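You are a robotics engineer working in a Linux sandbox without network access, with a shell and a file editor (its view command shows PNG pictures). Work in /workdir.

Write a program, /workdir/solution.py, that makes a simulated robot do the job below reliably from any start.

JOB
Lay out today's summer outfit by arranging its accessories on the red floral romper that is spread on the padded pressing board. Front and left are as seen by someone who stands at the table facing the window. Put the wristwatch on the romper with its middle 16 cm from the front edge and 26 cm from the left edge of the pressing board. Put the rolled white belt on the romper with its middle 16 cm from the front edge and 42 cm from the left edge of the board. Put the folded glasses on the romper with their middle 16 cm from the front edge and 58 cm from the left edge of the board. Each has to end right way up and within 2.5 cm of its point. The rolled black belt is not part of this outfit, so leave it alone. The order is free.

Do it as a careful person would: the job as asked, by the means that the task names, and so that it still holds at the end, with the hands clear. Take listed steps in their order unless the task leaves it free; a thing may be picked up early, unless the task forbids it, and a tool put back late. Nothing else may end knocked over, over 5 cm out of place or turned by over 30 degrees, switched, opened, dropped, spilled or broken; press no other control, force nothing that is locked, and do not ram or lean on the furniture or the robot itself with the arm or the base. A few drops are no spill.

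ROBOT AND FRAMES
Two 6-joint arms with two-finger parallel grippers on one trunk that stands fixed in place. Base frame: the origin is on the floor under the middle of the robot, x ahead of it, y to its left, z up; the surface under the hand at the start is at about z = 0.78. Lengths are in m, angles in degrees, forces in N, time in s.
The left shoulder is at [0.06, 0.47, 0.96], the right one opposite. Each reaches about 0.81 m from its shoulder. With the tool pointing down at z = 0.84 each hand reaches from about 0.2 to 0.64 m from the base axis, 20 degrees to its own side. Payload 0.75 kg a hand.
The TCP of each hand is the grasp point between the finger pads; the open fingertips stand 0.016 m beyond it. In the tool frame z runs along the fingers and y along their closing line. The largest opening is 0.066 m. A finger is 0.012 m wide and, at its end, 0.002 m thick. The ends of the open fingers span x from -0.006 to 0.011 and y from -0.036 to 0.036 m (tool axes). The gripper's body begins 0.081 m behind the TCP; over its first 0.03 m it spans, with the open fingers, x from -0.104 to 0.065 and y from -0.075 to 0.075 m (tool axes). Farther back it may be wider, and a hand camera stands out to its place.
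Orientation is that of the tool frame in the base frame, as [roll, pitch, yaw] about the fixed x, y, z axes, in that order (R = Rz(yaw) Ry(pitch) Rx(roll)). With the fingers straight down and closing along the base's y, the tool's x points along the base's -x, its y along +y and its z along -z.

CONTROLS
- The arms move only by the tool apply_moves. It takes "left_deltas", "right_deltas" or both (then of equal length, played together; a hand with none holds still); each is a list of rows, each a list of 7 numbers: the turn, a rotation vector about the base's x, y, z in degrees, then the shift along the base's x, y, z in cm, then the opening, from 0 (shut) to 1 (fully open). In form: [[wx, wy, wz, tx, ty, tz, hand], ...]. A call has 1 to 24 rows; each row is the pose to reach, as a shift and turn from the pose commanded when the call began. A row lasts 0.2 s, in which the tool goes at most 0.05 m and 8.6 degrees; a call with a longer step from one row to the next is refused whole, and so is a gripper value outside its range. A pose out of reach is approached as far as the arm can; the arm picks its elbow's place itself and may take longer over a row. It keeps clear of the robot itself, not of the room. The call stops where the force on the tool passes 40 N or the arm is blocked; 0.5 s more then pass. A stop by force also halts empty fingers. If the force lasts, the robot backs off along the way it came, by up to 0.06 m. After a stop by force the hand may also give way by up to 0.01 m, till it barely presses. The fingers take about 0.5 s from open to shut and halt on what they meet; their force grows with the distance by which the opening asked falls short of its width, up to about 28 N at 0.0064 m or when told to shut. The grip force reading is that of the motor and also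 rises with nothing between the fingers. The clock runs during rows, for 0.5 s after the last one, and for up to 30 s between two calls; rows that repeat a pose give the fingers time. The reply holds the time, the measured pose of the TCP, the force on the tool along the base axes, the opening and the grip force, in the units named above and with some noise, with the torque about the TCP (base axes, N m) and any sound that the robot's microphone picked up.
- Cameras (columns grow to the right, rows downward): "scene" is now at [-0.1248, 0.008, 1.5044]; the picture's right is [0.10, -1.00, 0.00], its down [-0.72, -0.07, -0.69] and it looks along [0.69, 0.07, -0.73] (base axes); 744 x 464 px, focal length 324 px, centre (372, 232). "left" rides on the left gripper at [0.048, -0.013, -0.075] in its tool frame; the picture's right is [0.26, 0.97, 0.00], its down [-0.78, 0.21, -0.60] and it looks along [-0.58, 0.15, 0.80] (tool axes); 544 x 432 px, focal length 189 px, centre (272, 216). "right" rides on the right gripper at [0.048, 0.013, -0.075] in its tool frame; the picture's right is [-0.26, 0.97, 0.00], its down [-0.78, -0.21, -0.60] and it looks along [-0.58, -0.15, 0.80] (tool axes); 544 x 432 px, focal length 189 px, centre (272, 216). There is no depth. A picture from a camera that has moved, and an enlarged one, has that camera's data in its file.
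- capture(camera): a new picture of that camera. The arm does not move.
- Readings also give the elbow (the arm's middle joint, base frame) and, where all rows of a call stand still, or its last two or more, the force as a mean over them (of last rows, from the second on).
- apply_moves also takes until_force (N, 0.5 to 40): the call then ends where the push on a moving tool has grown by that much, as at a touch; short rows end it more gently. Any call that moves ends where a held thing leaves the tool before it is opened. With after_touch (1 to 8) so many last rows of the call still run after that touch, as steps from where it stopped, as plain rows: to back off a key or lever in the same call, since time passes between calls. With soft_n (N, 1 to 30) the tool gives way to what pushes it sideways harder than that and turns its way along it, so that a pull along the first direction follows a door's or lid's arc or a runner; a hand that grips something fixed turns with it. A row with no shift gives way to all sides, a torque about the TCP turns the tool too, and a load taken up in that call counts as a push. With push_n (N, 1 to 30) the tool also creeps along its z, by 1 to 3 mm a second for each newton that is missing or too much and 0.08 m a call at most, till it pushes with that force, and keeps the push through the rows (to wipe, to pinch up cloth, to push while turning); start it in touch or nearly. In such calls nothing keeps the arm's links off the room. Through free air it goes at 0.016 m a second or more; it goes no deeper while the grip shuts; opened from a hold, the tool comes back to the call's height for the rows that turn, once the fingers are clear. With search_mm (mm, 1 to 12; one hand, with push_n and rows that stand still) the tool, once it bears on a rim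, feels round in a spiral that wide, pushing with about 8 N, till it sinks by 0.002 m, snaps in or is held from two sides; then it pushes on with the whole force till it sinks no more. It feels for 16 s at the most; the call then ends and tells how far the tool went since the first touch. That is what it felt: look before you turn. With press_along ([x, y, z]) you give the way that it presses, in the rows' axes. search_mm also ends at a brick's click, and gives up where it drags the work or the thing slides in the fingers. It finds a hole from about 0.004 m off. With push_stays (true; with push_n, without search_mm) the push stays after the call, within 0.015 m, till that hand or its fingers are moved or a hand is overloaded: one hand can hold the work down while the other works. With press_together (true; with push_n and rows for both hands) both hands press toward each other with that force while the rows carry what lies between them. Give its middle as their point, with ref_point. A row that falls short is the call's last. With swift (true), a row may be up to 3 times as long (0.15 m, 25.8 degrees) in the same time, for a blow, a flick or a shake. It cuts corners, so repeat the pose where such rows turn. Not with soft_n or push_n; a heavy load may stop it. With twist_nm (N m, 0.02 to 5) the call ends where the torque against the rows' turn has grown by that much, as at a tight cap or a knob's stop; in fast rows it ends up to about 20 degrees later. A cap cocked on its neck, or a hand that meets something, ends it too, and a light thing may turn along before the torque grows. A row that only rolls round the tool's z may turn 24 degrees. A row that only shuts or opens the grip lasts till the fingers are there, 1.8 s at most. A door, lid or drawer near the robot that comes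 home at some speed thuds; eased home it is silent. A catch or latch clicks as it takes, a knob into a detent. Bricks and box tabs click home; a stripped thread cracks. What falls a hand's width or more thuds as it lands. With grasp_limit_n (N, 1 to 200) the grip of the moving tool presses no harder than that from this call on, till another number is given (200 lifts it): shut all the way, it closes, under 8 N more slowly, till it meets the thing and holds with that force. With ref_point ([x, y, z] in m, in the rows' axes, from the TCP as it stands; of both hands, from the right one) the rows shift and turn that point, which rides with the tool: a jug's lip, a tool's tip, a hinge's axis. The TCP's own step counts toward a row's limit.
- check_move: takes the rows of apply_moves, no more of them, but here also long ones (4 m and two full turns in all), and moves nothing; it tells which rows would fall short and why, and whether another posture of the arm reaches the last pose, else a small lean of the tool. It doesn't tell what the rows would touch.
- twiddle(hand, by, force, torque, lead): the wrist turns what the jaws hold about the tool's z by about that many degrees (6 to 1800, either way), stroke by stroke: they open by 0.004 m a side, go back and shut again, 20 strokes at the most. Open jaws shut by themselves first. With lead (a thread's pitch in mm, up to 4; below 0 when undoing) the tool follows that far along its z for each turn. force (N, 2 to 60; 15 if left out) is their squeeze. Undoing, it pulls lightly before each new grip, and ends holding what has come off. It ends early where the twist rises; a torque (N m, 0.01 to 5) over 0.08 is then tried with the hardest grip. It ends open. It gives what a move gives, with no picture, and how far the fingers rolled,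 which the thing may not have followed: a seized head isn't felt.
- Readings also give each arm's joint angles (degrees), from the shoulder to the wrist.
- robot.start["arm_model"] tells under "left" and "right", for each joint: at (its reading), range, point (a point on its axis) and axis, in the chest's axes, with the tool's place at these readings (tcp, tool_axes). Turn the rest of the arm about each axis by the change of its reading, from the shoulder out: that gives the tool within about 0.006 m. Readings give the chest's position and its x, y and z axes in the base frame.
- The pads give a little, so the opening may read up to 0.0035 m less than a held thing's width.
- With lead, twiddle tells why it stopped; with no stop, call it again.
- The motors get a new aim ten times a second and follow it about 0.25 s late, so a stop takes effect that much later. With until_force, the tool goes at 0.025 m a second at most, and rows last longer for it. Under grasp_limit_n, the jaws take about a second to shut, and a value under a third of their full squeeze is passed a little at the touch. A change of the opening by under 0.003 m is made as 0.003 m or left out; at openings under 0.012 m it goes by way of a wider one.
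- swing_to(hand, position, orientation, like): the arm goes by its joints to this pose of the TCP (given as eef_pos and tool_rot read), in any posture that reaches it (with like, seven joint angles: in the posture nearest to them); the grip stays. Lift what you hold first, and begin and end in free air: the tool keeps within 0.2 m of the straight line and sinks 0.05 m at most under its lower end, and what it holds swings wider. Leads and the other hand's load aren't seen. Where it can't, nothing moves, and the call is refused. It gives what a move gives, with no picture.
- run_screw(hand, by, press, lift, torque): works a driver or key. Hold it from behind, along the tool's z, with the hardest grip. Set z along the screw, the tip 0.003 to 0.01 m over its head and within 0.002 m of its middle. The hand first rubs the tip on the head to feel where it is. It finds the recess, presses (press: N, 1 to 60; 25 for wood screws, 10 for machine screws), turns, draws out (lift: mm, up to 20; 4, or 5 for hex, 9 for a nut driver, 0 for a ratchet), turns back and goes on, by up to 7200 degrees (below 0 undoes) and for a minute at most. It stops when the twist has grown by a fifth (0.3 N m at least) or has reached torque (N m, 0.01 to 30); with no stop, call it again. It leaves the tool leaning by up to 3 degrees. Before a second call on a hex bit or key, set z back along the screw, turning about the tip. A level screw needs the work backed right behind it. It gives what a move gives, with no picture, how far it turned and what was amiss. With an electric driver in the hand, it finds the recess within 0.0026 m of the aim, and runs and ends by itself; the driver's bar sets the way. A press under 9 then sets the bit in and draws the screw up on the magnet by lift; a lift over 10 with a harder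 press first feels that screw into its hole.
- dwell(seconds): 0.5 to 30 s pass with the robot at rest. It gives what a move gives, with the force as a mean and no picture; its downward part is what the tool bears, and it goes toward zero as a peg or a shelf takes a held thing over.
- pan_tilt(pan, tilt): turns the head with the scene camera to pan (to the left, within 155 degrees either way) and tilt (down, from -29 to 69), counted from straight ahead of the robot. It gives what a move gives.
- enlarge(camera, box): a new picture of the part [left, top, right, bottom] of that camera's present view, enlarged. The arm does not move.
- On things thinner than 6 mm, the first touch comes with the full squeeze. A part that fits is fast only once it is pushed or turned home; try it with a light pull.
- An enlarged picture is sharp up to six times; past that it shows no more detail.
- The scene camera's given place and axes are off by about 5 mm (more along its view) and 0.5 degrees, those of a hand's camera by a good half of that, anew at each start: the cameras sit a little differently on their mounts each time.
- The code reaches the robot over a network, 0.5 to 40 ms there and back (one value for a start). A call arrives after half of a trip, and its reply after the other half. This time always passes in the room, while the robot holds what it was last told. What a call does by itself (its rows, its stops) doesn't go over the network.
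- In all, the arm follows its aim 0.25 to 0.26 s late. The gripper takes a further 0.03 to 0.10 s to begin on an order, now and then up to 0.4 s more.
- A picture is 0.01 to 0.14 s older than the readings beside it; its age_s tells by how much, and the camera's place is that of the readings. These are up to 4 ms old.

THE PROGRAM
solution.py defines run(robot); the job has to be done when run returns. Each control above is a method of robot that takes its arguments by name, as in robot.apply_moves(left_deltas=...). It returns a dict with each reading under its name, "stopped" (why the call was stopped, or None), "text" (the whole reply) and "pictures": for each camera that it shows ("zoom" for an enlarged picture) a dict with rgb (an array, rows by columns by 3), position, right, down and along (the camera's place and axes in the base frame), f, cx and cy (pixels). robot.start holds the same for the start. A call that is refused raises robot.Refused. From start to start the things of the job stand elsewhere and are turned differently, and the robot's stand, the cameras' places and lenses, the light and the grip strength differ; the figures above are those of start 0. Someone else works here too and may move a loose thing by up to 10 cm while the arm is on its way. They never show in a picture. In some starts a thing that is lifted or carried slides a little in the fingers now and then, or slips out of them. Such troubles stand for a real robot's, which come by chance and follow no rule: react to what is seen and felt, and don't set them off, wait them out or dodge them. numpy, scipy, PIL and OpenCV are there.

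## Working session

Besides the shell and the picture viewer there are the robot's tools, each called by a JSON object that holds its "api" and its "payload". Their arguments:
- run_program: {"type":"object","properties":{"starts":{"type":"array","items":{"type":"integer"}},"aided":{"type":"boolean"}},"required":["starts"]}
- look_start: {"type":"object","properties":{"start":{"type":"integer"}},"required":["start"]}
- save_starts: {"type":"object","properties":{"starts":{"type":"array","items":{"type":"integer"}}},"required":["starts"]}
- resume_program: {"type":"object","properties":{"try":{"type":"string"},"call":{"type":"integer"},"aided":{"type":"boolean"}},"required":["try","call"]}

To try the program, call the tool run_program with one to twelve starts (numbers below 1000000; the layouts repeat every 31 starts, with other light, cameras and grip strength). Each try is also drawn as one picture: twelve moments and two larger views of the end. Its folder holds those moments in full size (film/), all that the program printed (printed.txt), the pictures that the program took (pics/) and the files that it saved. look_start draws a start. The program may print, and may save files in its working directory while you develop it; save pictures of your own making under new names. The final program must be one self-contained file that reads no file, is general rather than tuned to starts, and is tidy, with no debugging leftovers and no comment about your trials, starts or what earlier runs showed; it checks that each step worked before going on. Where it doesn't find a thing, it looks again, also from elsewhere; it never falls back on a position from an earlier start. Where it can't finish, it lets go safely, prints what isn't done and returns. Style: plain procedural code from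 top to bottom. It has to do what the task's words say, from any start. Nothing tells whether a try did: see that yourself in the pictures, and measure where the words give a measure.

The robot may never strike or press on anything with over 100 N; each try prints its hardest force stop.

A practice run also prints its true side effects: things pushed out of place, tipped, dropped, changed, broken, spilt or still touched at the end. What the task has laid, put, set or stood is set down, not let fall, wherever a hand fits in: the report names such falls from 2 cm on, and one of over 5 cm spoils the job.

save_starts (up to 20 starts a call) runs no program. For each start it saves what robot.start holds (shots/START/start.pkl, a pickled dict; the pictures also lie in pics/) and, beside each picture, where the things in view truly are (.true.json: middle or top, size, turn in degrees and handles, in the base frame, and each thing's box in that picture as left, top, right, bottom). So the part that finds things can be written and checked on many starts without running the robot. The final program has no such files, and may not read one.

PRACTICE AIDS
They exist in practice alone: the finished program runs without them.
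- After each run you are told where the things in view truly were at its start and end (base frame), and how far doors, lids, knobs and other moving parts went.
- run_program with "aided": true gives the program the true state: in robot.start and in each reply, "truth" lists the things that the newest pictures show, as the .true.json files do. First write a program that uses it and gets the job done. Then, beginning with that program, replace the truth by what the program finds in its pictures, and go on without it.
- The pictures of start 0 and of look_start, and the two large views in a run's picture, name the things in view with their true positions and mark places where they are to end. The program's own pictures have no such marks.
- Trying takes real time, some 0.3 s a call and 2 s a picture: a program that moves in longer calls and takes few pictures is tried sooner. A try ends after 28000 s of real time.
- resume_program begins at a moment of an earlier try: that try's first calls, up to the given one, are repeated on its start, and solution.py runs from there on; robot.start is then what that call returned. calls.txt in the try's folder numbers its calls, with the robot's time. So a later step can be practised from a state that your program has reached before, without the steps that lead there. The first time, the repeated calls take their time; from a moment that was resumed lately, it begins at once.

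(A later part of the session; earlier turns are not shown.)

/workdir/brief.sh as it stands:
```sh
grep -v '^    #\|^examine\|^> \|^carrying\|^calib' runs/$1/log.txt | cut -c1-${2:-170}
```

```bash
cd /workdir && for s in 24 23; do echo "=========== $s"; bash brief.sh 018_start$s 190; done
```

```text
=========== 24
find_board: [ 0.4627 -0.0635  0.78   -0.0348  0.      0.    ] {'left': array([ 0.0024, -0.0036, -0.0024]), 'right': array([-0.0008, -0.0042,  0.0033]), 'scene': array([ 0.0028, -0.0002, -0.0
survey: scene watch miss 346 [-345.  -20.] belt miss 240 [-237.   37.] glasses miss 336 [-331.   56.] missing []
make_plan: watch left point [0.     0.     0.0204] z [-0.6428  0.     -0.766 ] az -90 turn 40 strain 0.46 0.00 clear 63 57
hand_look: watch m 1.27 [ 0.2889  0.0685  0.7854 92.5999  0.      0.    ] change [11.3 -7.5  5.4  3. ] vs true [ 4.9 -2.5  6.4] yaw 3 tilt 1.0
hand_look: watch m 1.34 [ 0.2868  0.0689  0.7853 92.5999  0.      0.    ] change [-2.1  0.4 -0.1  0. ] vs true [ 2.8 -2.1  6.3] yaw 3 tilt 1.0
hand_look: watch m 1.35 [ 0.2871  0.0692  0.7853 92.5999  0.      0.    ] change [ 0.2  0.3 -0.   0. ] vs true [ 3.1 -1.8  6.3] yaw 3 tilt 1.0
creep: True left [-0.4  0.1 -0.6]
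hand_look: watch m 1.29 [ 0.2876  0.0703  0.7857 92.5999  0.      0.    ] change [0.6 1.1 0.3 0. ] vs true [ 3.6 -0.7  6.7] yaw 3 tilt 1.0
take: ok width 0.0385 off [-0.5  2.3 -0.5]
find_board: [ 0.4624 -0.0636  0.78   -0.044   0.      0.    ] {'left': array([ 0.0024, -0.0036, -0.0024]), 'right': array([-0.0008, -0.0042,  0.0033]), 'scene': array([ 0.0028, -0.0002, -0.0
survey: scene watch miss 91 [-91.   3.] belt miss 240 [-237.   37.] glasses miss 336 [-331.   56.] missing []
make_plan: belt right point [0.0031 0.0285 0.044 ] z [ 0.5    0.    -0.866] az 1 turn 55 strain 0.00 0.65 clear 85 42
hand_look: belt m 0.95 [ 0.3729 -0.0296  0.7712  0.8839  0.      0.    ] change [ 7.1 -4.  -8.8  0. ] vs true [ 2.5  0.7 -7.8] yaw 1 tilt 1.0
hand_look: belt m 1.07 [ 0.3737 -0.0314  0.7709  0.8839  0.      0.    ] change [ 0.9 -1.8 -0.3  0. ] vs true [ 3.4 -1.1 -8.1] yaw 1 tilt 1.0
hand_look: belt m 1.02 [ 0.3737 -0.0316  0.7716  0.8839  0.      0.    ] change [-0.  -0.2  0.7  0. ] vs true [ 3.4 -1.3 -7.4] yaw 1 tilt 1.0
hand_look: belt m 1.09 [ 0.3735 -0.0314  0.7718  0.8839  0.      0.    ] change [-0.2  0.2  0.2  0. ] vs true [ 3.1 -1.1 -7.2] yaw 1 tilt 1.0
creep: True left [-1.7 -1.5 -1.5]
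hand_look: belt m 0.95 [ 0.3803 -0.0332  0.7716  0.8839  0.      0.    ] change [ 6.8 -1.8 -0.2  0. ] vs true [ 2.9  0.1 -7.4] yaw 3 tilt 1.0
take: ok width 0.035 off [ 4.  -3.4 -1.4]
creep: False left [ -1.5  -1.5 -30. ]
creep: True left [-0.3 -1.4 -2.2]
find_board: [ 0.4626 -0.0635  0.78   -0.0326  0.      0.    ] {'left': array([ 0.0024, -0.0036, -0.0024]), 'right': array([-0.0008, -0.0042,  0.0033]), 'scene': array([ 0.0027, -0.0002, -0.0
survey: scene watch miss 91 [-91.   3.] belt miss 4 [ 2. -4.] glasses miss 336 [-331.   56.] missing []
make_plan: glasses right point [0.     0.008  0.0347] z [ 0.4226 -0.31   -0.8517] az 9 turn 15 strain 0.00 0.00 clear 154 32
hand_look: glasses m 0.72 [ 0.2936 -0.1722  0.7732 -0.9714  0.      0.    ] change [ 2.1 -4.8 -6.8 -0.7] vs true [-2.4 -2.2 -6.8] yaw -1 tilt 0.0
hand_look: glasses m 0.71 [ 0.294  -0.1732  0.7743 -0.9714  0.      0.    ] change [ 0.3 -1.   1.1  0. ] vs true [-2.  -3.2 -5.7] yaw -1 tilt 0.0
creep: True left [-0.8  0.4  0.2]
hand_look: glasses m 0.51 [ 0.2948 -0.1739  0.7755 -0.9714  0.      0.    ] change [ 0.8 -0.8  1.2  0. ] vs true [-1.2 -3.9 -4.5] yaw -1 tilt 0.0
take: ok width 0.0395 off [0.2 0.6 2.9]
creep: False left [ -3.9   0.2 -17.2]
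creep: True left [-1.  -1.5 -3.9]
find_board: [ 0.4625 -0.0635  0.78   -0.0339  0.      0.    ] {'left': array([ 0.0024, -0.0036, -0.0024]), 'right': array([-0.0008, -0.0042,  0.0033]), 'scene': array([ 0.0027, -0.0002, -0.0
survey: scene watch miss 91 [-91.   3.] belt miss 5 [ 2. -4.] glasses miss 4 [-3. -3.] missing []
make_plan: watch left point [0.     0.     0.0205] z [-0.5736  0.     -0.8192] az -60 turn 20 strain 0.00 0.20 clear 31 63
hand_look: watch m 1.06 [  0.5387   0.0977   0.802  122.2621   0.       0.    ] change [ 7.3 -1.4  8.   2.5] vs true [-0.3  3.7 10. ] yaw 1 tilt 1.0
hand_look: watch m 1.11 [  0.5371   0.0972   0.8021 122.2621   0.       0.    ] change [-1.6 -0.5  0.2  0. ] vs true [-1.9  3.2 10.1] yaw 1 tilt 1.0
hand_look: watch m 1.15 [  0.5368   0.0989   0.8026 122.2621   0.       0.    ] change [-0.3  1.6  0.4  0. ] vs true [-2.2  4.9 10.6] yaw 1 tilt 1.0
creep: True left [-0.9  1.3 -0.8]
hand_look: watch m 1.15 [  0.5381   0.0978   0.8006 122.2621   0.       0.    ] change [ 1.3 -1.  -2.   0. ] vs true [-0.9  3.8  8.6] yaw 1 tilt 1.0
creep: True left [-2.7 -0.1 -1.6]
take: FAILED
find_board: [ 0.4627 -0.0634  0.78   -0.0138  0.      0.    ] {'left': array([ 0.0024, -0.0036, -0.0024]), 'right': array([-0.0008, -0.0042,  0.0033]), 'scene': array([ 0.0027, -0.0002, -0.0
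survey: scene watch miss 76 [-75.  10.] belt miss 5 [ 2. -4.] glasses miss 5 [-4. -3.] missing []
make_plan: watch left point [0.     0.     0.0205] z [-0.5736  0.     -0.8192] az -50 turn 10 strain 0.35 0.21 clear 40 63
hand_look: watch m 1.09 [  0.5522   0.1054   0.8026 132.0364   0.       0.    ] change [ 4.9 -0.8  8.6  2.4] vs true [-2.8  4.4 11.6] yaw 2 tilt 1.0
hand_look: watch m 1.15 [  0.5524   0.104    0.8013 132.0364   0.       0.    ] change [ 0.2 -1.4 -1.3  0. ] vs true [-2.6  3.  10.3] yaw 2 tilt 1.0
creep: True left [0.8 1.3 0.4]
hand_look: watch m 1.05 [  0.5534   0.1042   0.7999 132.0364   0.       0.    ] change [ 1.   0.2 -1.4  0. ] vs true [-1.6  3.2  8.9] yaw 2 tilt 1.0
take: ok width 0.0385 off [2.2 0.7 1.3]
creep: False left [ -1.5   0.6 -15.3]
creep: True left [-2.1  0.9 -6.7]
find_board: [ 0.4626 -0.0636  0.78    0.0099  0.      0.    ] {'left': array([ 0.0024, -0.0036, -0.0024]), 'right': array([-0.0008, -0.0042,  0.0033]), 'scene': array([ 0.0027, -0.0002, -0.0
survey: scene watch miss 44 [-43.  -9.] belt miss 4 [ 2. -4.] glasses miss 5 [-4. -3.] missing []
make_plan: watch left point [0.     0.     0.0205] z [-0.5736  0.     -0.8192] az -44 turn 0 strain 0.00 0.24 clear 52 63
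hand_look: watch m 1.23 [  0.5835   0.0859   0.8029 137.768    0.       0.    ] change [ 3.5 -1.3  8.9  1.7] vs true [-3.5  3.9 10.9] yaw 2 tilt 0.0
hand_look: watch m 1.24 [  0.5841   0.0845   0.8012 137.768    0.       0.    ] change [ 0.6 -1.4 -1.7  0. ] vs true [-2.9  2.5  9.2] yaw 2 tilt 0.0
creep: True left [-1.  -0.2  1.4]
hand_look: watch m 1.21 [  0.5852   0.0851   0.7987 137.768    0.       0.    ] change [ 1.1  0.6 -2.5  0. ] vs true [-1.8  3.1  6.7] yaw 2 tilt 0.0
take: ok width 0.0385 off [ 1.3 -0.2  0.1]
creep: False left [ -1.3   1.5 -20.5]
creep: True left [-0.6  0.7 -0.1]
find_board: [ 0.4627 -0.0634  0.78   -0.0334  0.      0.    ] {'left': array([ 0.0024, -0.0036, -0.0024]), 'right': array([-0.0008, -0.0042,  0.0033]), 'scene': array([ 0.0029, -0.0002, -0.0
survey: scene watch miss 5 [ 4. -3.] belt miss 4 [ 2. -4.] glasses miss 5 [-4. -3.] missing []
=========== 23
find_board: [ 0.465  -0.0703  0.78    0.2154  0.      0.    ] {'left': array([ 0.0021, -0.0006, -0.0023]), 'right': array([ 0.0007, -0.0039,  0.0026]), 'scene': array([-0.0013,  0.0001,  0.0
survey: scene watch miss 324 [-262.  189.] belt miss 295 [-291.  -52.] glasses miss 244 [-241.  -36.] missing []
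make_plan: watch left point [0.     0.     0.0204] z [-0.6428  0.     -0.766 ] az -90 turn 45 strain 0.00 0.00 clear 50 55
hand_look: watch m 1.01 [ 0.3658  0.2897  0.7746 94.1836  0.      0.    ] change [ 3.9 10.2 -5.4  4.2] vs true [13.8 19.7 -4.4] yaw 5 tilt 1.0
hand_look: watch m 0.05 None change None 
take: FAILED
find_board: [ 0.4649 -0.0703  0.78    0.2455  0.      0.    ] {'left': array([ 0.0021, -0.0006, -0.0023]), 'right': array([ 0.0007, -0.0039,  0.0026]), 'scene': array([-0.0013,  0.0001,  0.0
survey: scene watch miss 338 [-300.  155.] belt miss 295 [-290.  -52.] glasses miss 244 [-241.  -36.] missing []
make_plan: belt right point [ 0.0031 -0.0285  0.044 ] z [ 0.5    0.    -0.866] az 1 turn 15 strain 0.00 0.63 clear 70 92
hand_look: belt m 0.69 [ 0.3197 -0.1241  0.7794  0.5789  0.      0.    ] change [ 4.8 -3.4 -0.6  0. ] vs true [ 6.3 -2.9  0.4] yaw 1 tilt 1.0
hand_look: belt m 0.90 [ 0.3201 -0.124   0.7789  0.5789  0.      0.    ] change [ 0.4  0.1 -0.5  0. ] vs true [ 6.7 -2.8 -0.1] yaw 1 tilt 1.0
creep: True left [-0.7 -0.1  0.5]
hand_look: belt m 0.79 [ 0.3197 -0.1231  0.7795  0.5789  0.      0.    ] change [-0.4  0.9  0.6  0. ] vs true [ 5.3 -1.9  0.5] yaw 1 tilt 1.0
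take: ok width 0.0334 off [-2.1 -0.5  1.1]
creep: False left [ -0.8  -1.1 -16.2]
creep: True left [-0.3  0.1 -2.6]
find_board: [ 0.4651 -0.0704  0.78    0.2458  0.      0.    ] {'left': array([ 0.0021, -0.0006, -0.0023]), 'right': array([ 0.0007, -0.0039,  0.0026]), 'scene': array([-0.0014,  0.0001,  0.0
survey: scene watch miss 338 [-301.  155.] belt miss 3 [ 1. -3.] glasses miss 244 [-241.  -36.] missing []
make_plan: glasses right point [0.     0.008  0.0347] z [ 0.4226 -0.31   -0.8517] az 9 turn 15 strain 0.00 0.00 clear 61 42
hand_look: glasses m 0.69 [ 0.3848 -0.2688  0.7839 -2.33    0.      0.    ] change [ 0.1 -3.3  3.9 -1.9] vs true [ 1.8 -4.8  3.9] yaw -2 tilt 0.0
hand_look: glasses m 0.67 [ 0.3849 -0.2694  0.7844 -2.33    0.      0.    ] change [ 0.1 -0.6  0.5  0. ] vs true [ 1.9 -5.4  4.4] yaw -2 tilt 0.0
creep: True left [1.1 0.5 1.1]
hand_look: glasses m 0.51 [ 0.3858 -0.2686  0.7829 -2.33    0.      0.    ] change [ 0.9  0.8 -1.5  0. ] vs true [ 2.8 -4.6  2.9] yaw -2 tilt 0.0
take: ok width 0.0393 off [0.5 1.6 0.1]
creep: False left [ -1.1   0.5 -19.7]
creep: True left [-0.4 -0.8 -0.6]
find_board: [ 0.4651 -0.0701  0.78    0.1791  0.      0.    ] {'left': array([ 0.0021, -0.0006, -0.0023]), 'right': array([ 0.0007, -0.0039,  0.0026]), 'scene': array([-0.0014,  0.0001,  0.0
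survey: scene watch miss 338 [-301.  155.] belt miss 4 [ 1. -3.] glasses miss 6 [ 2. -5.] missing []
make_plan: watch left point [0.     0.     0.0202] z [-0.7071  0.     -0.7071] az -90 turn 30 strain 0.00 0.05 clear 68 55
hand_look: watch m 1.01 [ 0.326   0.256   0.7707 93.969   0.      0.    ] change [ 2.2 10.6 -9.3  3.9] vs true [ 1.   9.  -8.3] yaw 4 tilt 1.0
hand_look: watch m 1.02 [ 0.3218  0.2537  0.771  93.969   0.      0.    ] change [-4.2 -2.3  0.3  0. ] vs true [-3.2  6.7 -8. ] yaw 4 tilt 1.0
hand_look: watch m 1.06 [ 0.3222  0.2558  0.7742 93.969   0.      0.    ] change [0.4 2.1 3.2 0. ] vs true [-2.8  8.8 -4.8] yaw 4 tilt 1.0
hand_look: watch m 1.04 [ 0.3229  0.2556  0.7736 93.969   0.      0.    ] change [ 0.7 -0.1 -0.5  0. ] vs true [-2.1  8.6 -5.4] yaw 4 tilt 1.0
creep: True left [-0.1  0.2  0.8]
hand_look: watch m 1.02 [ 0.3205  0.2562  0.7731 93.969   0.      0.    ] change [-2.4  0.6 -0.5  0. ] vs true [-4.5  9.2 -5.9] yaw 4 tilt 1.0
take: ok width 0.0386 off [-3.3  0.9  0.9]
find_board: [ 0.4651 -0.0702  0.78    0.2038  0.      0.    ] {'left': array([ 0.0021, -0.0006, -0.0023]), 'right': array([ 0.0007, -0.0039,  0.0026]), 'scene': array([-0.0013,  0.0001,  0.0
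survey: scene watch miss 242 [-214.  113.] belt miss 3 [ 1. -3.] glasses miss 6 [ 2. -5.] missing []
make_plan: watch left point [0.     0.     0.0202] z [-0.7071  0.     -0.7071] az -82 turn 25 strain 0.00 0.00 clear 16 53
hand_look: watch m 0.97 [  0.4137   0.2127   0.7731 102.3793   0.       0.    ] change [ 3.1  9.6 -6.9  3.9] vs true [ 1.7  8.7 -5.9] yaw 4 tilt 1.0
hand_look: watch m 1.00 [  0.4115   0.2115   0.7754 102.3793   0.       0.    ] change [-2.2 -1.3  2.3  0. ] vs true [-0.5  7.5 -3.6] yaw 4 tilt 1.0
hand_look: watch m 0.93 [  0.4112   0.2113   0.7752 102.3793   0.       0.    ] change [-0.3 -0.2 -0.3  0. ] vs true [-0.8  7.3 -3.8] yaw 4 tilt 1.0
creep: True left [-0.9  1.4 -0.9]
hand_look: watch m 1.10 [  0.4093   0.2126   0.7748 102.3793   0.       0.    ] change [-1.9  1.2 -0.4  0. ] vs true [-2.7  8.6 -4.2] yaw 4 tilt 1.0
take: ok width 0.0374 off [-2.6  2.5 -0.8]
creep: False left [ -1.3   1.2 -32. ]
creep: True left [-0.2 -1.1  0.3]
find_board: [ 0.465  -0.0703  0.78    0.2085  0.      0.    ] {'left': array([ 0.0021, -0.0006, -0.0023]), 'right': array([ 0.0007, -0.0039,  0.0026]), 'scene': array([-0.0013,  0.0001,  0.0
survey: scene watch miss 14 [-5. 13.] belt miss 3 [ 1. -3.] glasses miss 5 [ 2. -5.] missing []
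```

```bash
cd /workdir && for s in 26 27; do echo "=========== $s"; bash brief.sh 018_start$s 170 | grep -v "^find_board\|^creep: True"; done
```

```text
=========== 26
survey: scene watch miss 280 [-276.   45.] belt miss 239 [-237.  -34.] glasses miss 319 [-310.  -76.] missing []
make_plan: watch left point [0.     0.     0.0204] z [-0.6428  0.     -0.766 ] az -90 turn 40 strain 0.00 0.00 clear 50 57
hand_look: watch m 1.04 [ 0.3495  0.134   0.7833 86.2069  0.      0.    ] change [ 2.9 -4.5  3.3 -4.2] vs true [-0.5 -2.   4.3] yaw -4 tilt 1.0
hand_look: watch m 1.08 [ 0.3522  0.1344  0.7828 86.2069  0.      0.    ] change [ 2.7  0.4 -0.6  0. ] vs true [ 2.2 -1.6  3.8] yaw -4 tilt 1.0
hand_look: watch m 1.08 [ 0.3521  0.1336  0.7822 86.2069  0.      0.    ] change [-0.1 -0.8 -0.5  0. ] vs true [ 2.1 -2.4  3.2] yaw -4 tilt 1.0
hand_look: watch m 1.09 [ 0.3523  0.1347  0.7832 86.2069  0.      0.    ] change [0.2 1.1 1.  0. ] vs true [ 2.3 -1.3  4.2] yaw -4 tilt 1.0
take: ok width 0.0385 off [-0.9  3.1  1.4]
survey: scene watch miss 89 [-87.  20.] belt miss 239 [-237.  -34.] glasses miss 319 [-310.  -76.] missing []
make_plan: belt right point [ 0.0031 -0.0285  0.044 ] z [ 0.5    0.    -0.866] az 1 turn 15 strain 0.00 0.68 clear 85 79
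hand_look: belt m 0.99 [ 0.3634 -0.0873  0.7815  1.282   0.      0.    ] change [-4.7 12.   1.5  0. ] vs true [-4.  15.1  2.5] yaw 1 tilt 1.0
hand_look: belt m 1.07 [ 0.3612 -0.0876  0.7806  1.282   0.      0.    ] change [-2.2 -0.2 -0.9  0. ] vs true [-6.2 14.9  1.6] yaw 1 tilt 1.0
hand_look: belt m 1.06 [ 0.361  -0.0871  0.7809  1.282   0.      0.    ] change [-0.2  0.5  0.2  0. ] vs true [-6.4 15.3  1.9] yaw 1 tilt 1.0
hand_look: belt m 1.07 [ 0.361  -0.0872  0.7809  1.282   0.      0.    ] change [ 0.1 -0.1 -0.   0. ] vs true [-6.3 15.2  1.9] yaw 1 tilt 1.0
hand_look: belt m 0.98 [ 0.3597 -0.0884  0.7797  1.282   0.      0.    ] change [-1.3 -1.1 -1.2  0. ] vs true [-7.7 14.1  0.7] yaw 1 tilt 1.0
take: ok width 0.0324 off [-2.1 -2.8 -0.5]
survey: scene watch miss 89 [-87.  20.] belt miss 194 [-186.  -57.] glasses miss 319 [-309.  -76.] missing []
make_plan: glasses right point [0.     0.008  0.0347] z [ 0.4226 -0.31   -0.8517] az 9 turn 15 strain 0.00 0.00 clear 24 45
hand_look: glasses m 0.62 [ 0.3166 -0.288   0.7855  3.892   0.      0.    ] change [ 0.1 14.   5.5  3.9] vs true [ 2.6 14.   5.5] yaw 4 tilt 0.0
hand_look: glasses m 0.66 [ 0.3158 -0.288   0.7837  3.892   0.      0.    ] change [-0.8  0.  -1.8  0. ] vs true [ 1.8 14.   3.7] yaw 4 tilt 0.0
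hand_look: glasses m 0.47 [ 0.3109 -0.2897  0.7821  3.892   0.      0.    ] change [-4.9 -1.7 -1.6  0. ] vs true [-3.1 12.3  2.1] yaw 4 tilt 0.0
take: ok width 0.0394 off [-5.6  0.5  0.8]
creep: False left [ -2.2  -1.8 -22.8]
survey: scene watch miss 89 [-87.  20.] belt miss 194 [-186.  -57.] glasses miss 10 [-7.  7.] missing []
make_plan: watch left point [0.     0.     0.0204] z [-0.6428  0.     -0.766 ] az -72 turn 25 strain 0.00 0.00 clear 33 56
hand_look: watch m 0.97 [  0.5385   0.113    0.7956 102.3939   0.       0.    ] change [ 2.5 -0.4  1.6 -5.6] vs true [-2.5  3.   4.6] yaw -5 tilt 1.0
hand_look: watch m 1.02 [  0.5412   0.1138   0.7956 102.3939   0.       0.    ] change [2.6 0.8 0.1 0. ] vs true [0.2 3.8 4.6] yaw -5 tilt 1.0
hand_look: watch m 1.02 [  0.5416   0.1136   0.7951 102.3939   0.       0.    ] change [ 0.4 -0.2 -0.5  0. ] vs true [0.6 3.6 4.1] yaw -5 tilt 1.0
hand_look: watch m 0.92 [  0.5416   0.1104   0.7931 102.3939   0.       0.    ] change [ 0.  -3.2 -2.   0. ] vs true [0.6 0.4 2.1] yaw -5 tilt 1.0
take: ok width 0.0386 off [ 0.7 -4.   0.4]
creep: False left [ -1.2  -0.1 -15.5]
survey: scene watch miss 6 [ 4. -4.] belt miss 194 [-186.  -57.] glasses miss 11 [-10.   6.] missing []
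make_plan: belt right point [ 0.0104 -0.0267  0.044 ] z [ 0.483   0.1294 -0.866 ] az 12 turn 5 strain 0.02 0.76 clear 37 69
hand_look: belt m 0.96 [ 0.4097 -0.1082  0.7872 -3.8768 -0.0199 -6.518 ] change [-9.6 12.5  2.2  0. ] vs true [-7.  16.4 12.4] yaw 0 tilt 8.0
hand_look: belt m 1.07 [ 0.4084 -0.1085  0.7858 -3.8768 -0.0199 -6.518 ] change [-1.2 -0.3 -1.4  0. ] vs true [-8.2 16.1 11. ] yaw 0 tilt 8.0
hand_look: belt m 0.97 [ 0.4083 -0.109   0.785  -3.8768 -0.0199 -6.518 ] change [-0.1 -0.4 -0.8  0. ] vs true [-8.3 15.7 10.2] yaw 1 tilt 8.0
take: ok width 0.0348 off [-2.  -2.3  0.6]
creep: False left [ -0.8  -0.8 -22.3]
survey: scene watch miss 6 [ 4. -4.] belt miss 11 [-5. 10.] glasses miss 11 [-9.  6.] missing []
=========== 27
survey: scene watch miss 308 [-266.  155.] belt miss 302 [-298.   45.] glasses miss 354 [-352.  -39.] missing []
make_plan: watch left point [0.     0.     0.0204] z [-0.6428  0.     -0.766 ] az -90 turn 50 strain 0.00 0.06 clear 40 55
hand_look: watch m 1.22 [ 0.3697  0.2487  0.7826 93.0803  0.      0.    ] change [13.1 14.3  2.6  3.3] vs true [7.7 4.7 3.6] yaw 3 tilt 1.0
hand_look: watch m 0.03 None change None 
take: FAILED
survey: scene watch miss 391 [-331.  208.] belt miss 302 [-299.   45.] glasses miss 354 [-352.  -39.] missing []
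make_plan: belt right point [ 0.0104 -0.0267  0.044 ] z [ 0.483   0.1294 -0.866 ] az 16 turn 0 strain 0.00 0.50 clear 117 92
hand_look: belt m 0.99 [ 0.2959 -0.0168  0.7811  0.6906  0.      0.    ] change [-10.1  18.1   1.1   0. ] vs true [-10.5  10.4   2.1] yaw 1 tilt 1.0
hand_look: belt m 1.11 [ 0.2961 -0.0176  0.781   0.6906  0.      0.    ] change [ 0.2 -0.8 -0.1  0. ] vs true [-10.3   9.6   2. ] yaw 1 tilt 1.0
hand_look: belt m 1.12 [ 0.2959 -0.0177  0.7811  0.6906  0.      0.    ] change [-0.2 -0.1  0.1  0. ] vs true [-10.5   9.5   2.1] yaw 1 tilt 1.0
hand_look: belt m 0.99 [ 0.2961 -0.0187  0.7807  0.6906  0.      0.    ] change [ 0.2 -1.  -0.4  0. ] vs true [-11.3   8.5   1.7] yaw 1 tilt 1.0
take: ok width 0.0346 off [-2.2 -3.2 -1.3]
creep: False left [ -2.   -1.4 -22.4]
survey: scene watch miss 391 [-331.  208.] belt miss 9 [-8.  3.] glasses miss 354 [-352.  -39.] missing []
make_plan: glasses right point [0.     0.008  0.0347] z [ 0.4226 -0.31   -0.8517] az 9 turn 10 strain 0.00 0.00 clear 70 49
hand_look: glasses m 0.63 [ 0.264  -0.2583  0.78    3.1433  0.      0.    ] change [-10.   21.1   0.    3.6] vs true [-8.  10.7  0. ] yaw 3 tilt 0.0
take: FAILED
survey: scene watch miss 391 [-331.  208.] belt miss 8 [-8.  3.] glasses miss 354 [-352.  -39.] missing []
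make_plan: watch left point [0.     0.     0.0202] z [-0.7071  0.     -0.7071] az -91 turn 35 strain 0.00 0.02 clear 104 53
hand_look: watch m 1.20 [ 0.3049  0.3041  0.7796 91.8631  0.      0.    ] change [13.4 16.2 -0.4  3.4] vs true [7.9 6.1 0.6] yaw 3 tilt 1.0
hand_look: watch m 1.25 [ 0.3026  0.3039  0.7791 91.8631  0.      0.    ] change [-2.4 -0.2 -0.5  0. ] vs true [5.6 5.9 0.1] yaw 3 tilt 1.0
hand_look: watch m 1.17 [ 0.3021  0.3059  0.7786 91.8631  0.      0.    ] change [-0.4  2.1 -0.5  0. ] vs true [ 5.1  7.9 -0.4] yaw 3 tilt 1.0
take: ok width 0.0385 off [1.6 1.5 1.4]
survey: scene watch miss 393 [-332.  209.] belt miss 8 [-8.  2.] glasses miss 354 [-352.  -39.] missing []
make_plan: glasses right point [0.     0.008  0.0347] z [ 0.4226 -0.31   -0.8517] az 9 turn 10 strain 0.00 0.00 clear 70 48
hand_look: glasses m 0.63 [ 0.2632 -0.2583  0.7822  2.4054  0.      0.    ] change [-10.5  21.2   2.2   2.7] vs true [-8.8 10.7  2.2] yaw 2 tilt 0.0
hand_look: glasses m 0.68 [ 0.2638 -0.2585  0.7804  2.4054  0.      0.    ] change [ 0.6 -0.2 -1.7  0. ] vs true [-8.2 10.5  0.4] yaw 2 tilt 0.0
hand_look: glasses m 0.53 [ 0.263  -0.261   0.7795  2.4054  0.      0.    ] change [-0.8 -2.5 -0.9  0. ] vs true [-9.   8.  -0.5] yaw 2 tilt 0.0
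take: ok width 0.0396 off [-1.7 -2.9  0.9]
creep: False left [ -0.2  -0.8 -24.6]
survey: scene watch miss 392 [-332.  209.] belt miss 8 [-8.  2.] glasses miss 11 [-10.   4.] missing []
make_plan: watch left point [0.     0.     0.0202] z [-0.7071  0.     -0.7071] az -94 turn 40 strain 0.00 0.00 clear 100 51
hand_look: watch m 1.25 [ 0.304   0.3053  0.7801 88.8559  0.      0.    ] change [13.4 16.   0.1  2.9] vs true [8.  5.3 1.1] yaw 3 tilt 1.0
hand_look: watch m 1.27 [ 0.302   0.3039  0.7786 88.8559  0.      0.    ] change [-2.  -1.3 -1.5  0. ] vs true [ 6.   3.9 -0.4] yaw 3 tilt 1.0
hand_look: watch m 1.16 [ 0.3011  0.3089  0.7787 88.8559  0.      0.    ] change [-0.9  5.   0.   0. ] vs true [ 5.1  8.9 -0.3] yaw 3 tilt 1.0
take: ok width 0.0389 off [-0.5  4.4  0.4]
creep: False left [ -1.1  -0.7 -25.7]
survey: scene watch miss 12 [ 2. 11.] belt miss 8 [-8.  3.] glasses miss 12 [-11.   4.] missing []
```

```bash
cd /workdir && for s in 23 24 26 27; do echo "=========== $s"; grep -A7 '^take: ok' runs/018_start$s/log.txt | grep -v '^carrying\|^--\|pic\|^> ' | awk '/^take/{n=0} {n++; if(n<=5) print}' | cut -c1-210; done; grep -B8 -A6 -i "force" runs/018_start24/log.txt | cut -c1-230 | head -40
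```

```text
=========== 23
take: ok width 0.0334 off [-2.1 -0.5  1.1]
    #42 t47 r cmd [-2.1 -0.5 29.1] got [-1.9 -4.2 15.1] at [0.3233, -0.1553, 0.8374] F[2.4, 2.2, -10.0] o 0.0334 j6 39.0  
    #43 t47 r cmd [-0.2  3.7 14. ] got [-0.8  2.4 12.5] at [0.3225, -0.1529, 0.8499] F[-0.5, -3.1, -11.1] o 0.0334 j6 40.4  
    #44 t51 r cmd [298.8  49.9   9.5] got [297.2  55.9  13.8] at [0.6197, -0.097, 0.8637] F[-26.8, -19.0, -2.6] o 0.0334 j6 52.9  
    #45 t52 r cmd [ 1.6 -6.  -4.3] got [ 3.7 -3.1  0.6] at [0.6234, -0.1001, 0.8643] F[7.3, 4.6, 4.2] o 0.0334 j6 52.8  
take: ok width 0.0393 off [0.5 1.6 0.1]
    #91 t96 r cmd [ 0.5  1.6 28.1] got [-4.6 -3.4 13.4] at [0.381, -0.2656, 0.8308] F[-3.2, -3.1, -8.8] o 0.0393 j6 51.6  
    #92 t97 r cmd [ 5.1  5.  14.7] got [ 6.5  5.  14.7] at [0.3875, -0.2606, 0.8455] F[0.0, -0.4, -9.3] o 0.0393 j6 52.6  
    #93 t100 r cmd [237.6  35.6   8. ] got [237.7  39.8  13.5] at [0.6252, -0.2208, 0.859] F[-21.1, -12.9, 0.1] o 0.0393 j6 56.6  
    #94 t101 r cmd [-0.1 -4.2 -5.5] got [ 1.7 -2.7 -4. ] at [0.6269, -0.2235, 0.855] F[-18.2, -11.5, 0.8] o 0.0393 j6 56.9  
take: ok width 0.0386 off [-3.3  0.9  0.9]
    #144 t149 l cmd [-3.3  0.9 28.9] got [-2.8  0.9 19.3] at [0.321, 0.2562, 0.8117] F[9.5, -2.7, -11.8] o 0.0386 j6 41.4  
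    #145 t149 l cmd [-0.5 -0.   9.6] got [-1.8 -0.4 10.2] at [0.3192, 0.2558, 0.8219] F[10.1, -4.9, -11.7] o 0.0386 j6 42.2  
    #146 t152 l cmd [ 302.1 -154.6    7.4] got [129.8 -65.7   8.9] at [0.449, 0.1901, 0.8308] F[-4.4, 0.1, 0.5] o 0.0 j6 33.4 stopped in row 8 (left hand): the held thing left the tool; the commanded pose is no
take: ok width 0.0374 off [-2.6  2.5 -0.8]
    #176 t186 l cmd [-2.6  2.5 27.2] got [-5.   4.3 11.6] at [0.4069, 0.2144, 0.8073] F[11.6, -4.1, -11.5] o 0.0374 j6 36.5  
    #177 t186 l cmd [ 2.4 -1.8 15.6] got [ 3.3 -1.4 16.3] at [0.4102, 0.213, 0.8236] F[10.6, -4.8, -10.8] o 0.0374 j6 36.5  
    #178 t190 l cmd [ 213.  -113.2    7.3] got [ 214.4 -109.8   13.2] at [0.6246, 0.1032, 0.8368] F[-19.0, 9.3, 2.9] o 0.0374 j6 27.0  
    #179 t190 l cmd [-1.4 -3.4 -5.9] got [-0.5 -4.2 -6.2] at [0.6241, 0.099, 0.8306] F[-19.1, 10.0, 3.5] o 0.0374 j6 27.7  
=========== 24
take: ok width 0.0385 off [-0.5  2.3 -0.5]
    #34 t32 l cmd [-0.5  2.3 39.5] got [-3.7  4.3 23.7] at [0.2844, 0.0723, 0.8303] F[1.6, -4.4, -8.8] o 0.0385 j6 23.2  
    #35 t33 l cmd [ 3.2 -2.  15.8] got [ 2.  -0.5 14.1] at [0.2864, 0.0718, 0.8444] F[0.7, -2.5, -8.3] o 0.0385 j6 23.9  
    #36 t38 l cmd [346.4  18.9   9.7] got [300.4  11.4  19.6] at [0.5868, 0.0832, 0.864] F[-1.0, -0.4, 1.3] o 0.0 j6 29.9 stopped in row 16 (left hand): the held thing left the tool; the commanded pose is now t
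take: ok width 0.035 off [ 4.  -3.4 -1.4]
    #71 t72 r cmd [ 4.  -3.4 26.6] got [ 2.4 -7.9  1.4] at [0.3813, -0.0091, 0.8184] F[-3.1, -5.6, -4.4] o 0.0339 j6 54.5  
    #72 t73 r cmd [ 1.6  4.5 25.2] got [ 0.8  2.4 15.2] at [0.3821, -0.0067, 0.8336] F[-1.2, -1.3, -10.3] o 0.0329 j6 55.3  
    #73 t74 r cmd [ 0.8  2.1 10. ] got [ 1.7  1.9 10. ] at [0.3838, -0.0048, 0.8436] F[0.5, -1.0, -10.9] o 0.0329 j6 55.3  
    #74 t76 r cmd [219.5 -63.5   8. ] got [220.4 -56.8  32.9] at [0.6042, -0.0616, 0.8765] F[-29.5, -18.6, -2.5] o 0.0322 j6 62.3  
take: ok width 0.0395 off [0.2 0.6 2.9]
    #121 t124 r cmd [ 0.2  0.6 30.9] got [-2.7 -7.  15. ] at [0.292, -0.1735, 0.8223] F[0.6, 2.3, -10.0] o 0.0395 j6 61.1  
    #122 t125 r cmd [ 2.9  7.6 15.9] got [ 3.   6.  14.5] at [0.295, -0.1675, 0.8368] F[0.9, -1.7, -10.5] o 0.0395 j6 61.6  
    #123 t129 r cmd [328.8 -54.9   9.4] got [327.7 -46.4  17.6] at [0.6227, -0.2139, 0.8544] F[-22.2, -15.0, 0.2] o 0.0395 j6 55.7  
    #124 t129 r cmd [ 1.1 -8.5 -8.2] got [ 3.5 -6.5 -4.7] at [0.6262, -0.2204, 0.8497] F[-8.7, -5.2, 3.2] o 0.0395 j6 55.8  
take: ok width 0.0385 off [2.2 0.7 1.3]
    #204 t211 l cmd [ 2.2  0.7 15.3] got [-0.9  3.   0. ] at [0.5503, 0.1065, 0.8191] F[-2.9, 1.0, -2.1] o 0.0385 j6 27.2  
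    #205 t211 l cmd [ 3.1 -2.3 15.3] got [0.6 0.2 1.3] at [0.5509, 0.1067, 0.8204] F[2.7, -1.9, -8.6] o 0.0385 j6 27.6  
    #206 t212 l cmd [ 2.5 -2.5 14. ] got [ 2.8 -1.9 14.2] at [0.5537, 0.1048, 0.8346] F[7.3, -3.9, -7.8] o 0.0385 j6 27.5  
    #207 t214 l cmd [ 75.1 -10.3   7.8] got [ 77.5 -13.3  29.3] at [0.6312, 0.0915, 0.8639] F[13.1, -9.1, 1.5] o 0.008 j6 38.6 stopped in row 4 (left hand): the held thing left the tool; the commanded pose is n
take: ok width 0.0385 off [ 1.3 -0.2  0.1]
    #255 t260 l cmd [ 1.3 -0.2 14.1] got [ 0.2  2.4 -0.1] at [0.5841, 0.0877, 0.819] F[-6.7, 5.2, -2.0] o 0.0385 j6 31.3  
    #256 t261 l cmd [ 1.1 -2.6 14.2] got [-0.7  0.9  0.9] at [0.5834, 0.0886, 0.8199] F[-0.9, 1.5, -7.4] o 0.0385 j6 32.2  
    #257 t262 l cmd [ 1.8 -3.5 13.3] got [ 1.8 -2.5 10.5] at [0.5852, 0.0861, 0.8304] F[12.4, -8.9, -6.0] o 0.0385 j6 32.1  
    #258 t263 l cmd [42.6  8.3 10.8] got [44.9  2.7 37.2] at [0.6301, 0.0888, 0.8676] F[-24.0, 13.9, -0.2] o 0.0385 j6 40.1  
=========== 26
take: ok width 0.0385 off [-0.9  3.1  1.4]
    #35 t33 l cmd [-0.9  3.1 29.4] got [-3.8  4.9 14.3] at [0.3494, 0.1365, 0.8165] F[7.3, -7.5, -10.1] o 0.0385 j6 37.0  
    #36 t34 l cmd [ 2.9 -1.8 15.1] got [ 3.2 -1.8 15.5] at [0.3526, 0.1347, 0.832] F[10.7, -7.5, -8.8] o 0.0385 j6 37.2  
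    #37 t37 l cmd [276.  -44.6   7.6] got [227.2 -39.   13.2] at [0.5798, 0.0957, 0.8452] F[4.6, -1.4, 0.1] o 0.0005 j6 33.2 stopped in row 12 (left hand): the held thing left the tool; the commanded pose is no
take: ok width 0.0324 off [-2.1 -2.8 -0.5]
    #71 t70 r cmd [-2.1 -2.8 27.5] got [-2.6 -6.3  9.8] at [0.3629, -0.1203, 0.834] F[3.4, 3.9, -10.7] o 0.0324 j6 41.4  
    #72 t71 r cmd [ 0.5  3.5 17.7] got [ 0.8  2.8 17.3] at [0.3637, -0.1175, 0.8513] F[0.3, -2.0, -10.9] o 0.0324 j6 42.2  
    #73 t72 r cmd [244.4  31.4   8.4] got [74.2 14.  18.5] at [0.4379, -0.1035, 0.8698] F[-3.0, -3.4, -1.8] o 0.0 j6 40.3 stopped in row 5 (right hand): the held thing left the tool; the commanded pose is now t
take: ok width 0.0394 off [-5.6  0.5  0.8]
    #102 t103 r cmd [-5.6  0.5 28.8] got [-5.9 -1.4 19.7] at [0.31, -0.2837, 0.8356] F[5.0, 4.6, -8.7] o 0.0403 j6 47.5  
    #103 t104 r cmd [0.3 1.9 9.1] got [ 0.   2.1 10.8] at [0.31, -0.2816, 0.8464] F[6.4, 7.8, -7.9] o 0.0395 j6 48.2  
    #104 t107 r cmd [307.7  75.4   6.3] got [304.2  74.6   5.3] at [0.6142, -0.207, 0.8517] F[-17.9, -11.3, 1.3] o 0.0394 j6 52.9  
    #105 t108 r cmd [3.5 0.8 1. ] got [4.8 0.6 0.3] at [0.619, -0.2064, 0.852] F[-19.7, -13.0, 0.5] o 0.0394 j6 54.0  
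take: ok width 0.0386 off [ 0.7 -4.   0.4]
    #149 t150 l cmd [ 0.7 -4.  14.4] got [-1.5  0.3 -0.5] at [0.5394, 0.1147, 0.8126] F[-5.4, 4.2, -3.3] o 0.0386 j6 41.6  
    #150 t151 l cmd [ 2.2 -4.3 14.9] got [-0.5 -3.9  3.4] at [0.5389, 0.1108, 0.816] F[2.0, -0.7, -7.3] o 0.0386 j6 42.4  
    #151 t152 l cmd [ 2.7 -0.4 11.5] got [ 3.  -1.9 11.2] at [0.5419, 0.1089, 0.8272] F[13.3, -6.1, -6.4] o 0.0386 j6 42.1  
    #152 t153 l cmd [ 86.6 -18.    8.3] got [ 91.3 -18.8  29.4] at [0.6332, 0.0901, 0.8566] F[-21.7, 12.1, 0.6] o 0.0386 j6 36.8  
take: ok width 0.0348 off [-2.  -2.3  0.6]
    #193 t200 r cmd [ 3.1 -2.3 22.8] got [-0.9 -5.3  3.6] at [0.4129, -0.1393, 0.8327] F[-0.6, -1.3, -6.0] o 0.0341 j6 32.6  
    #194 t200 r cmd [ 4.   3.  19.2] got [ 4.   2.7 17.9] at [0.4169, -0.1366, 0.8506] F[-1.0, -0.4, -11.5] o 0.0339 j6 32.9  
    #195 t203 r cmd [187.9  56.6   9.3] got [190.4  61.4  21. ] at [0.6073, -0.0752, 0.8716] F[-24.9, -20.0, -2.5] o 0.0337 j6 53.4  
    #196 t204 r cmd [ -2.5  -4.8 -11.7] got [ 0.3 -2.2 -5. ] at [0.6076, -0.0774, 0.8666] F[3.4, 2.6, 3.2] o 0.0337 j6 54.0  
=========== 27
take: ok width 0.0346 off [-2.2 -3.2 -1.3]
    #55 t61 r cmd [-2.2 -3.2 26.7] got [ -4.4 -10.    2.8] at [0.3046, -0.0521, 0.8288] F[0.3, -0.4, -10.6] o 0.0346 j6 40.8  
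    #56 t62 r cmd [ 2.2  6.8 23.9] got [ 2.7  7.7 22.4] at [0.3073, -0.0444, 0.8512] F[0.8, 0.1, -10.8] o 0.0346 j6 41.2  
    #57 t65 r cmd [298.  -45.5   9.5] got [297. -40.  25.] at [0.6043, -0.0844, 0.8762] F[-21.7, -17.4, -2.8] o 0.0346 j6 51.4  
    #58 t66 r cmd [  1.   -5.5 -15.5] got [  0.9  -3.4 -12.7] at [0.6052, -0.0878, 0.8635] F[-11.7, -9.1, 0.8] o 0.0346 j6 51.6  
take: ok width 0.0385 off [1.6 1.5 1.4]
    #110 t123 l cmd [ 1.6  1.5 29.4] got [-1.   1.7 22.9] at [0.2995, 0.3061, 0.8203] F[4.6, -2.8, -11.0] o 0.04 j6 46.7  
    #111 t124 l cmd [ 2.6 -0.2  6.5] got [ 1.1 -0.5  3.8] at [0.3006, 0.3056, 0.8241] F[1.1, 0.4, -1.5] o 0.0 j6 46.8 stopped in row 1 (left hand): the held thing left the tool; the commanded pose is now the me
    #113 t126 l cmd [-24.1  16.4 115.9] got [-24.9  16.  109.9] at [0.2757, 0.3216, 0.934] F[-0.8, -2.6, -10.2] o 0.0 j6 62.0  
take: ok width 0.0396 off [-1.7 -2.9  0.9]
    #141 t160 r cmd [-1.7 -2.9 28.9] got [-3.8 -7.7 20.8] at [0.2606, -0.2578, 0.834] F[3.0, 2.2, -10.4] o 0.0396 j6 53.0  
    #142 t161 r cmd [2.1 4.8 8.1] got [0.9 2.4 7. ] at [0.2615, -0.2554, 0.841] F[1.6, 0.0, -10.7] o 0.0396 j6 53.3  
    #143 t165 r cmd [352.   41.7   9.1] got [349.9  47.6  10.7] at [0.6114, -0.2078, 0.8517] F[-18.9, -11.6, 0.5] o 0.0392 j6 56.9  
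    #144 t165 r cmd [ 2.1 -5.9 -1.6] got [ 4.2 -4.5  0.9] at [0.6156, -0.2123, 0.8526] F[4.0, 2.6, 5.1] o 0.0392 j6 57.0  
take: ok width 0.0389 off [-0.5  4.4  0.4]
    #183 t204 l cmd [-0.5  4.4 28.4] got [-2.   3.6 20.1] at [0.2996, 0.3081, 0.8185] F[5.3, -2.1, -11.5] o 0.0389 j6 48.2  
    #184 t205 l cmd [1.5 0.8 8.3] got [1.8 1.4 8.1] at [0.3014, 0.3095, 0.8266] F[6.1, -1.8, -11.4] o 0.0389 j6 48.7  
    #185 t210 l cmd [ 331.5 -209.9    8.2] got [ 330.4 -205.9    4.2] at [0.6318, 0.1036, 0.8308] F[-20.7, 11.6, 3.1] o 0.0389 j6 28.0  
    #186 t210 l cmd [ 1.1 -4.   4. ] got [ 1.5 -6.4  3.7] at [0.6333, 0.0972, 0.8345] F[-22.4, 10.3, 4.0] o 0.0389 j6 29.0  
    #71 t72 r cmd [ 4.  -3.4 26.6] got [ 2.4 -7.9  1.4] at [0.3813, -0.0091, 0.8184] F[-3.1, -5.6, -4.4] o 0.0339 j6 54.5  
    #72 t73 r cmd [ 1.6  4.5 25.2] got [ 0.8  2.4 15.2] at [0.3821, -0.0067, 0.8336] F[-1.2, -1.3, -10.3] o 0.0329 j6 55.3  
    #73 t74 r cmd [ 0.8  2.1 10. ] got [ 1.7  1.9 10. ] at [0.3838, -0.0048, 0.8436] F[0.5, -1.0, -10.9] o 0.0329 j6 55.3  
    #74 t76 r cmd [219.5 -63.5   8. ] got [220.4 -56.8  32.9] at [0.6042, -0.0616, 0.8765] F[-29.5, -18.6, -2.5] o 0.0322 j6 62.3  
    #75 t77 r cmd [ -0.9  -6.7 -24.9] got [ -0.8  -5.2 -36.3] at [0.6034, -0.0668, 0.8402] F[29.3, 19.1, 1.8] o 0.0322 j6 54.8  
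    #76 t78 r cmd [-0.1 -1.5 11.4] got [-0.6 -4.  -0.6] at [0.6028, -0.0708, 0.8396] F[34.2, 20.5, -3.2] o 0.0322 j6 54.1  
    #77 t79 r cmd [ 0.5  2.5 12. ] got [-1.7  0.6  2.2] at [0.6011, -0.0702, 0.8418] F[-4.1, -3.4, -10.5] o 0.0322 j6 54.8  
> set_down right belt
    #78 t80 r cmd [ 2.2  1.9 -5. ] got [ 3.   2.  -1.7] at [0.6041, -0.0682, 0.8401] F[-17.6, -11.4, -2.0] o 0.0322 j6 52.8 stopped in row 1 (right hand): the force on the tool passed its limit at 40 N (the readings are from after
    #79 t81 r cmd [-0.8 -0.1 -5. ] got [1.9 1.4 0.1] at [0.606, -0.0668, 0.8402] F[25.7, 17.0, 4.0] o 0.0322 j6 51.8  
    #80 t82 r cmd [-2.7 -1.5 -5. ] got [-1.3  0.4 -0.5] at [0.6047, -0.0664, 0.8397] F[3.1, 2.7, 3.9] o 0.0322 j6 51.8  
    #81 t82 r cmd [-1.4 -1.9 -5. ] got [-1.2 -0.8 -0.1] at [0.6035, -0.0672, 0.8396] F[5.5, 3.4, 6.8] o 0.0322 j6 52.1  
    #82 t83 r cmd [-0.2 -1.1 -5. ] got [ 0.1 -0.2 -0.3] at [0.6036, -0.0674, 0.8393] F[5.3, 3.3, 8.2] o 0.0322 j6 51.8  
    #83 t84 r cmd [-0.3 -0.9 -5. ] got [-0.3  0.1  1.9] at [0.6033, -0.0673, 0.8412] F[-13.6, -8.5, 3.9] o 0.0322 j6 52.3  
    #84 t84 r cmd [-0. -1. -5.] got [ 1.5  0.5 -1.6] at [0.6048, -0.0668, 0.8396] F[25.0, 17.5, 13.3] o 0.0325 j6 51.7  
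```

```bash
cd /workdir && cp final_v1.py solution.py && md5sum solution.py main.py
```

```text
0231e6c1aaabf8612c662df8367cb8c1  solution.py
0231e6c1aaabf8612c662df8367cb8c1  main.py
```

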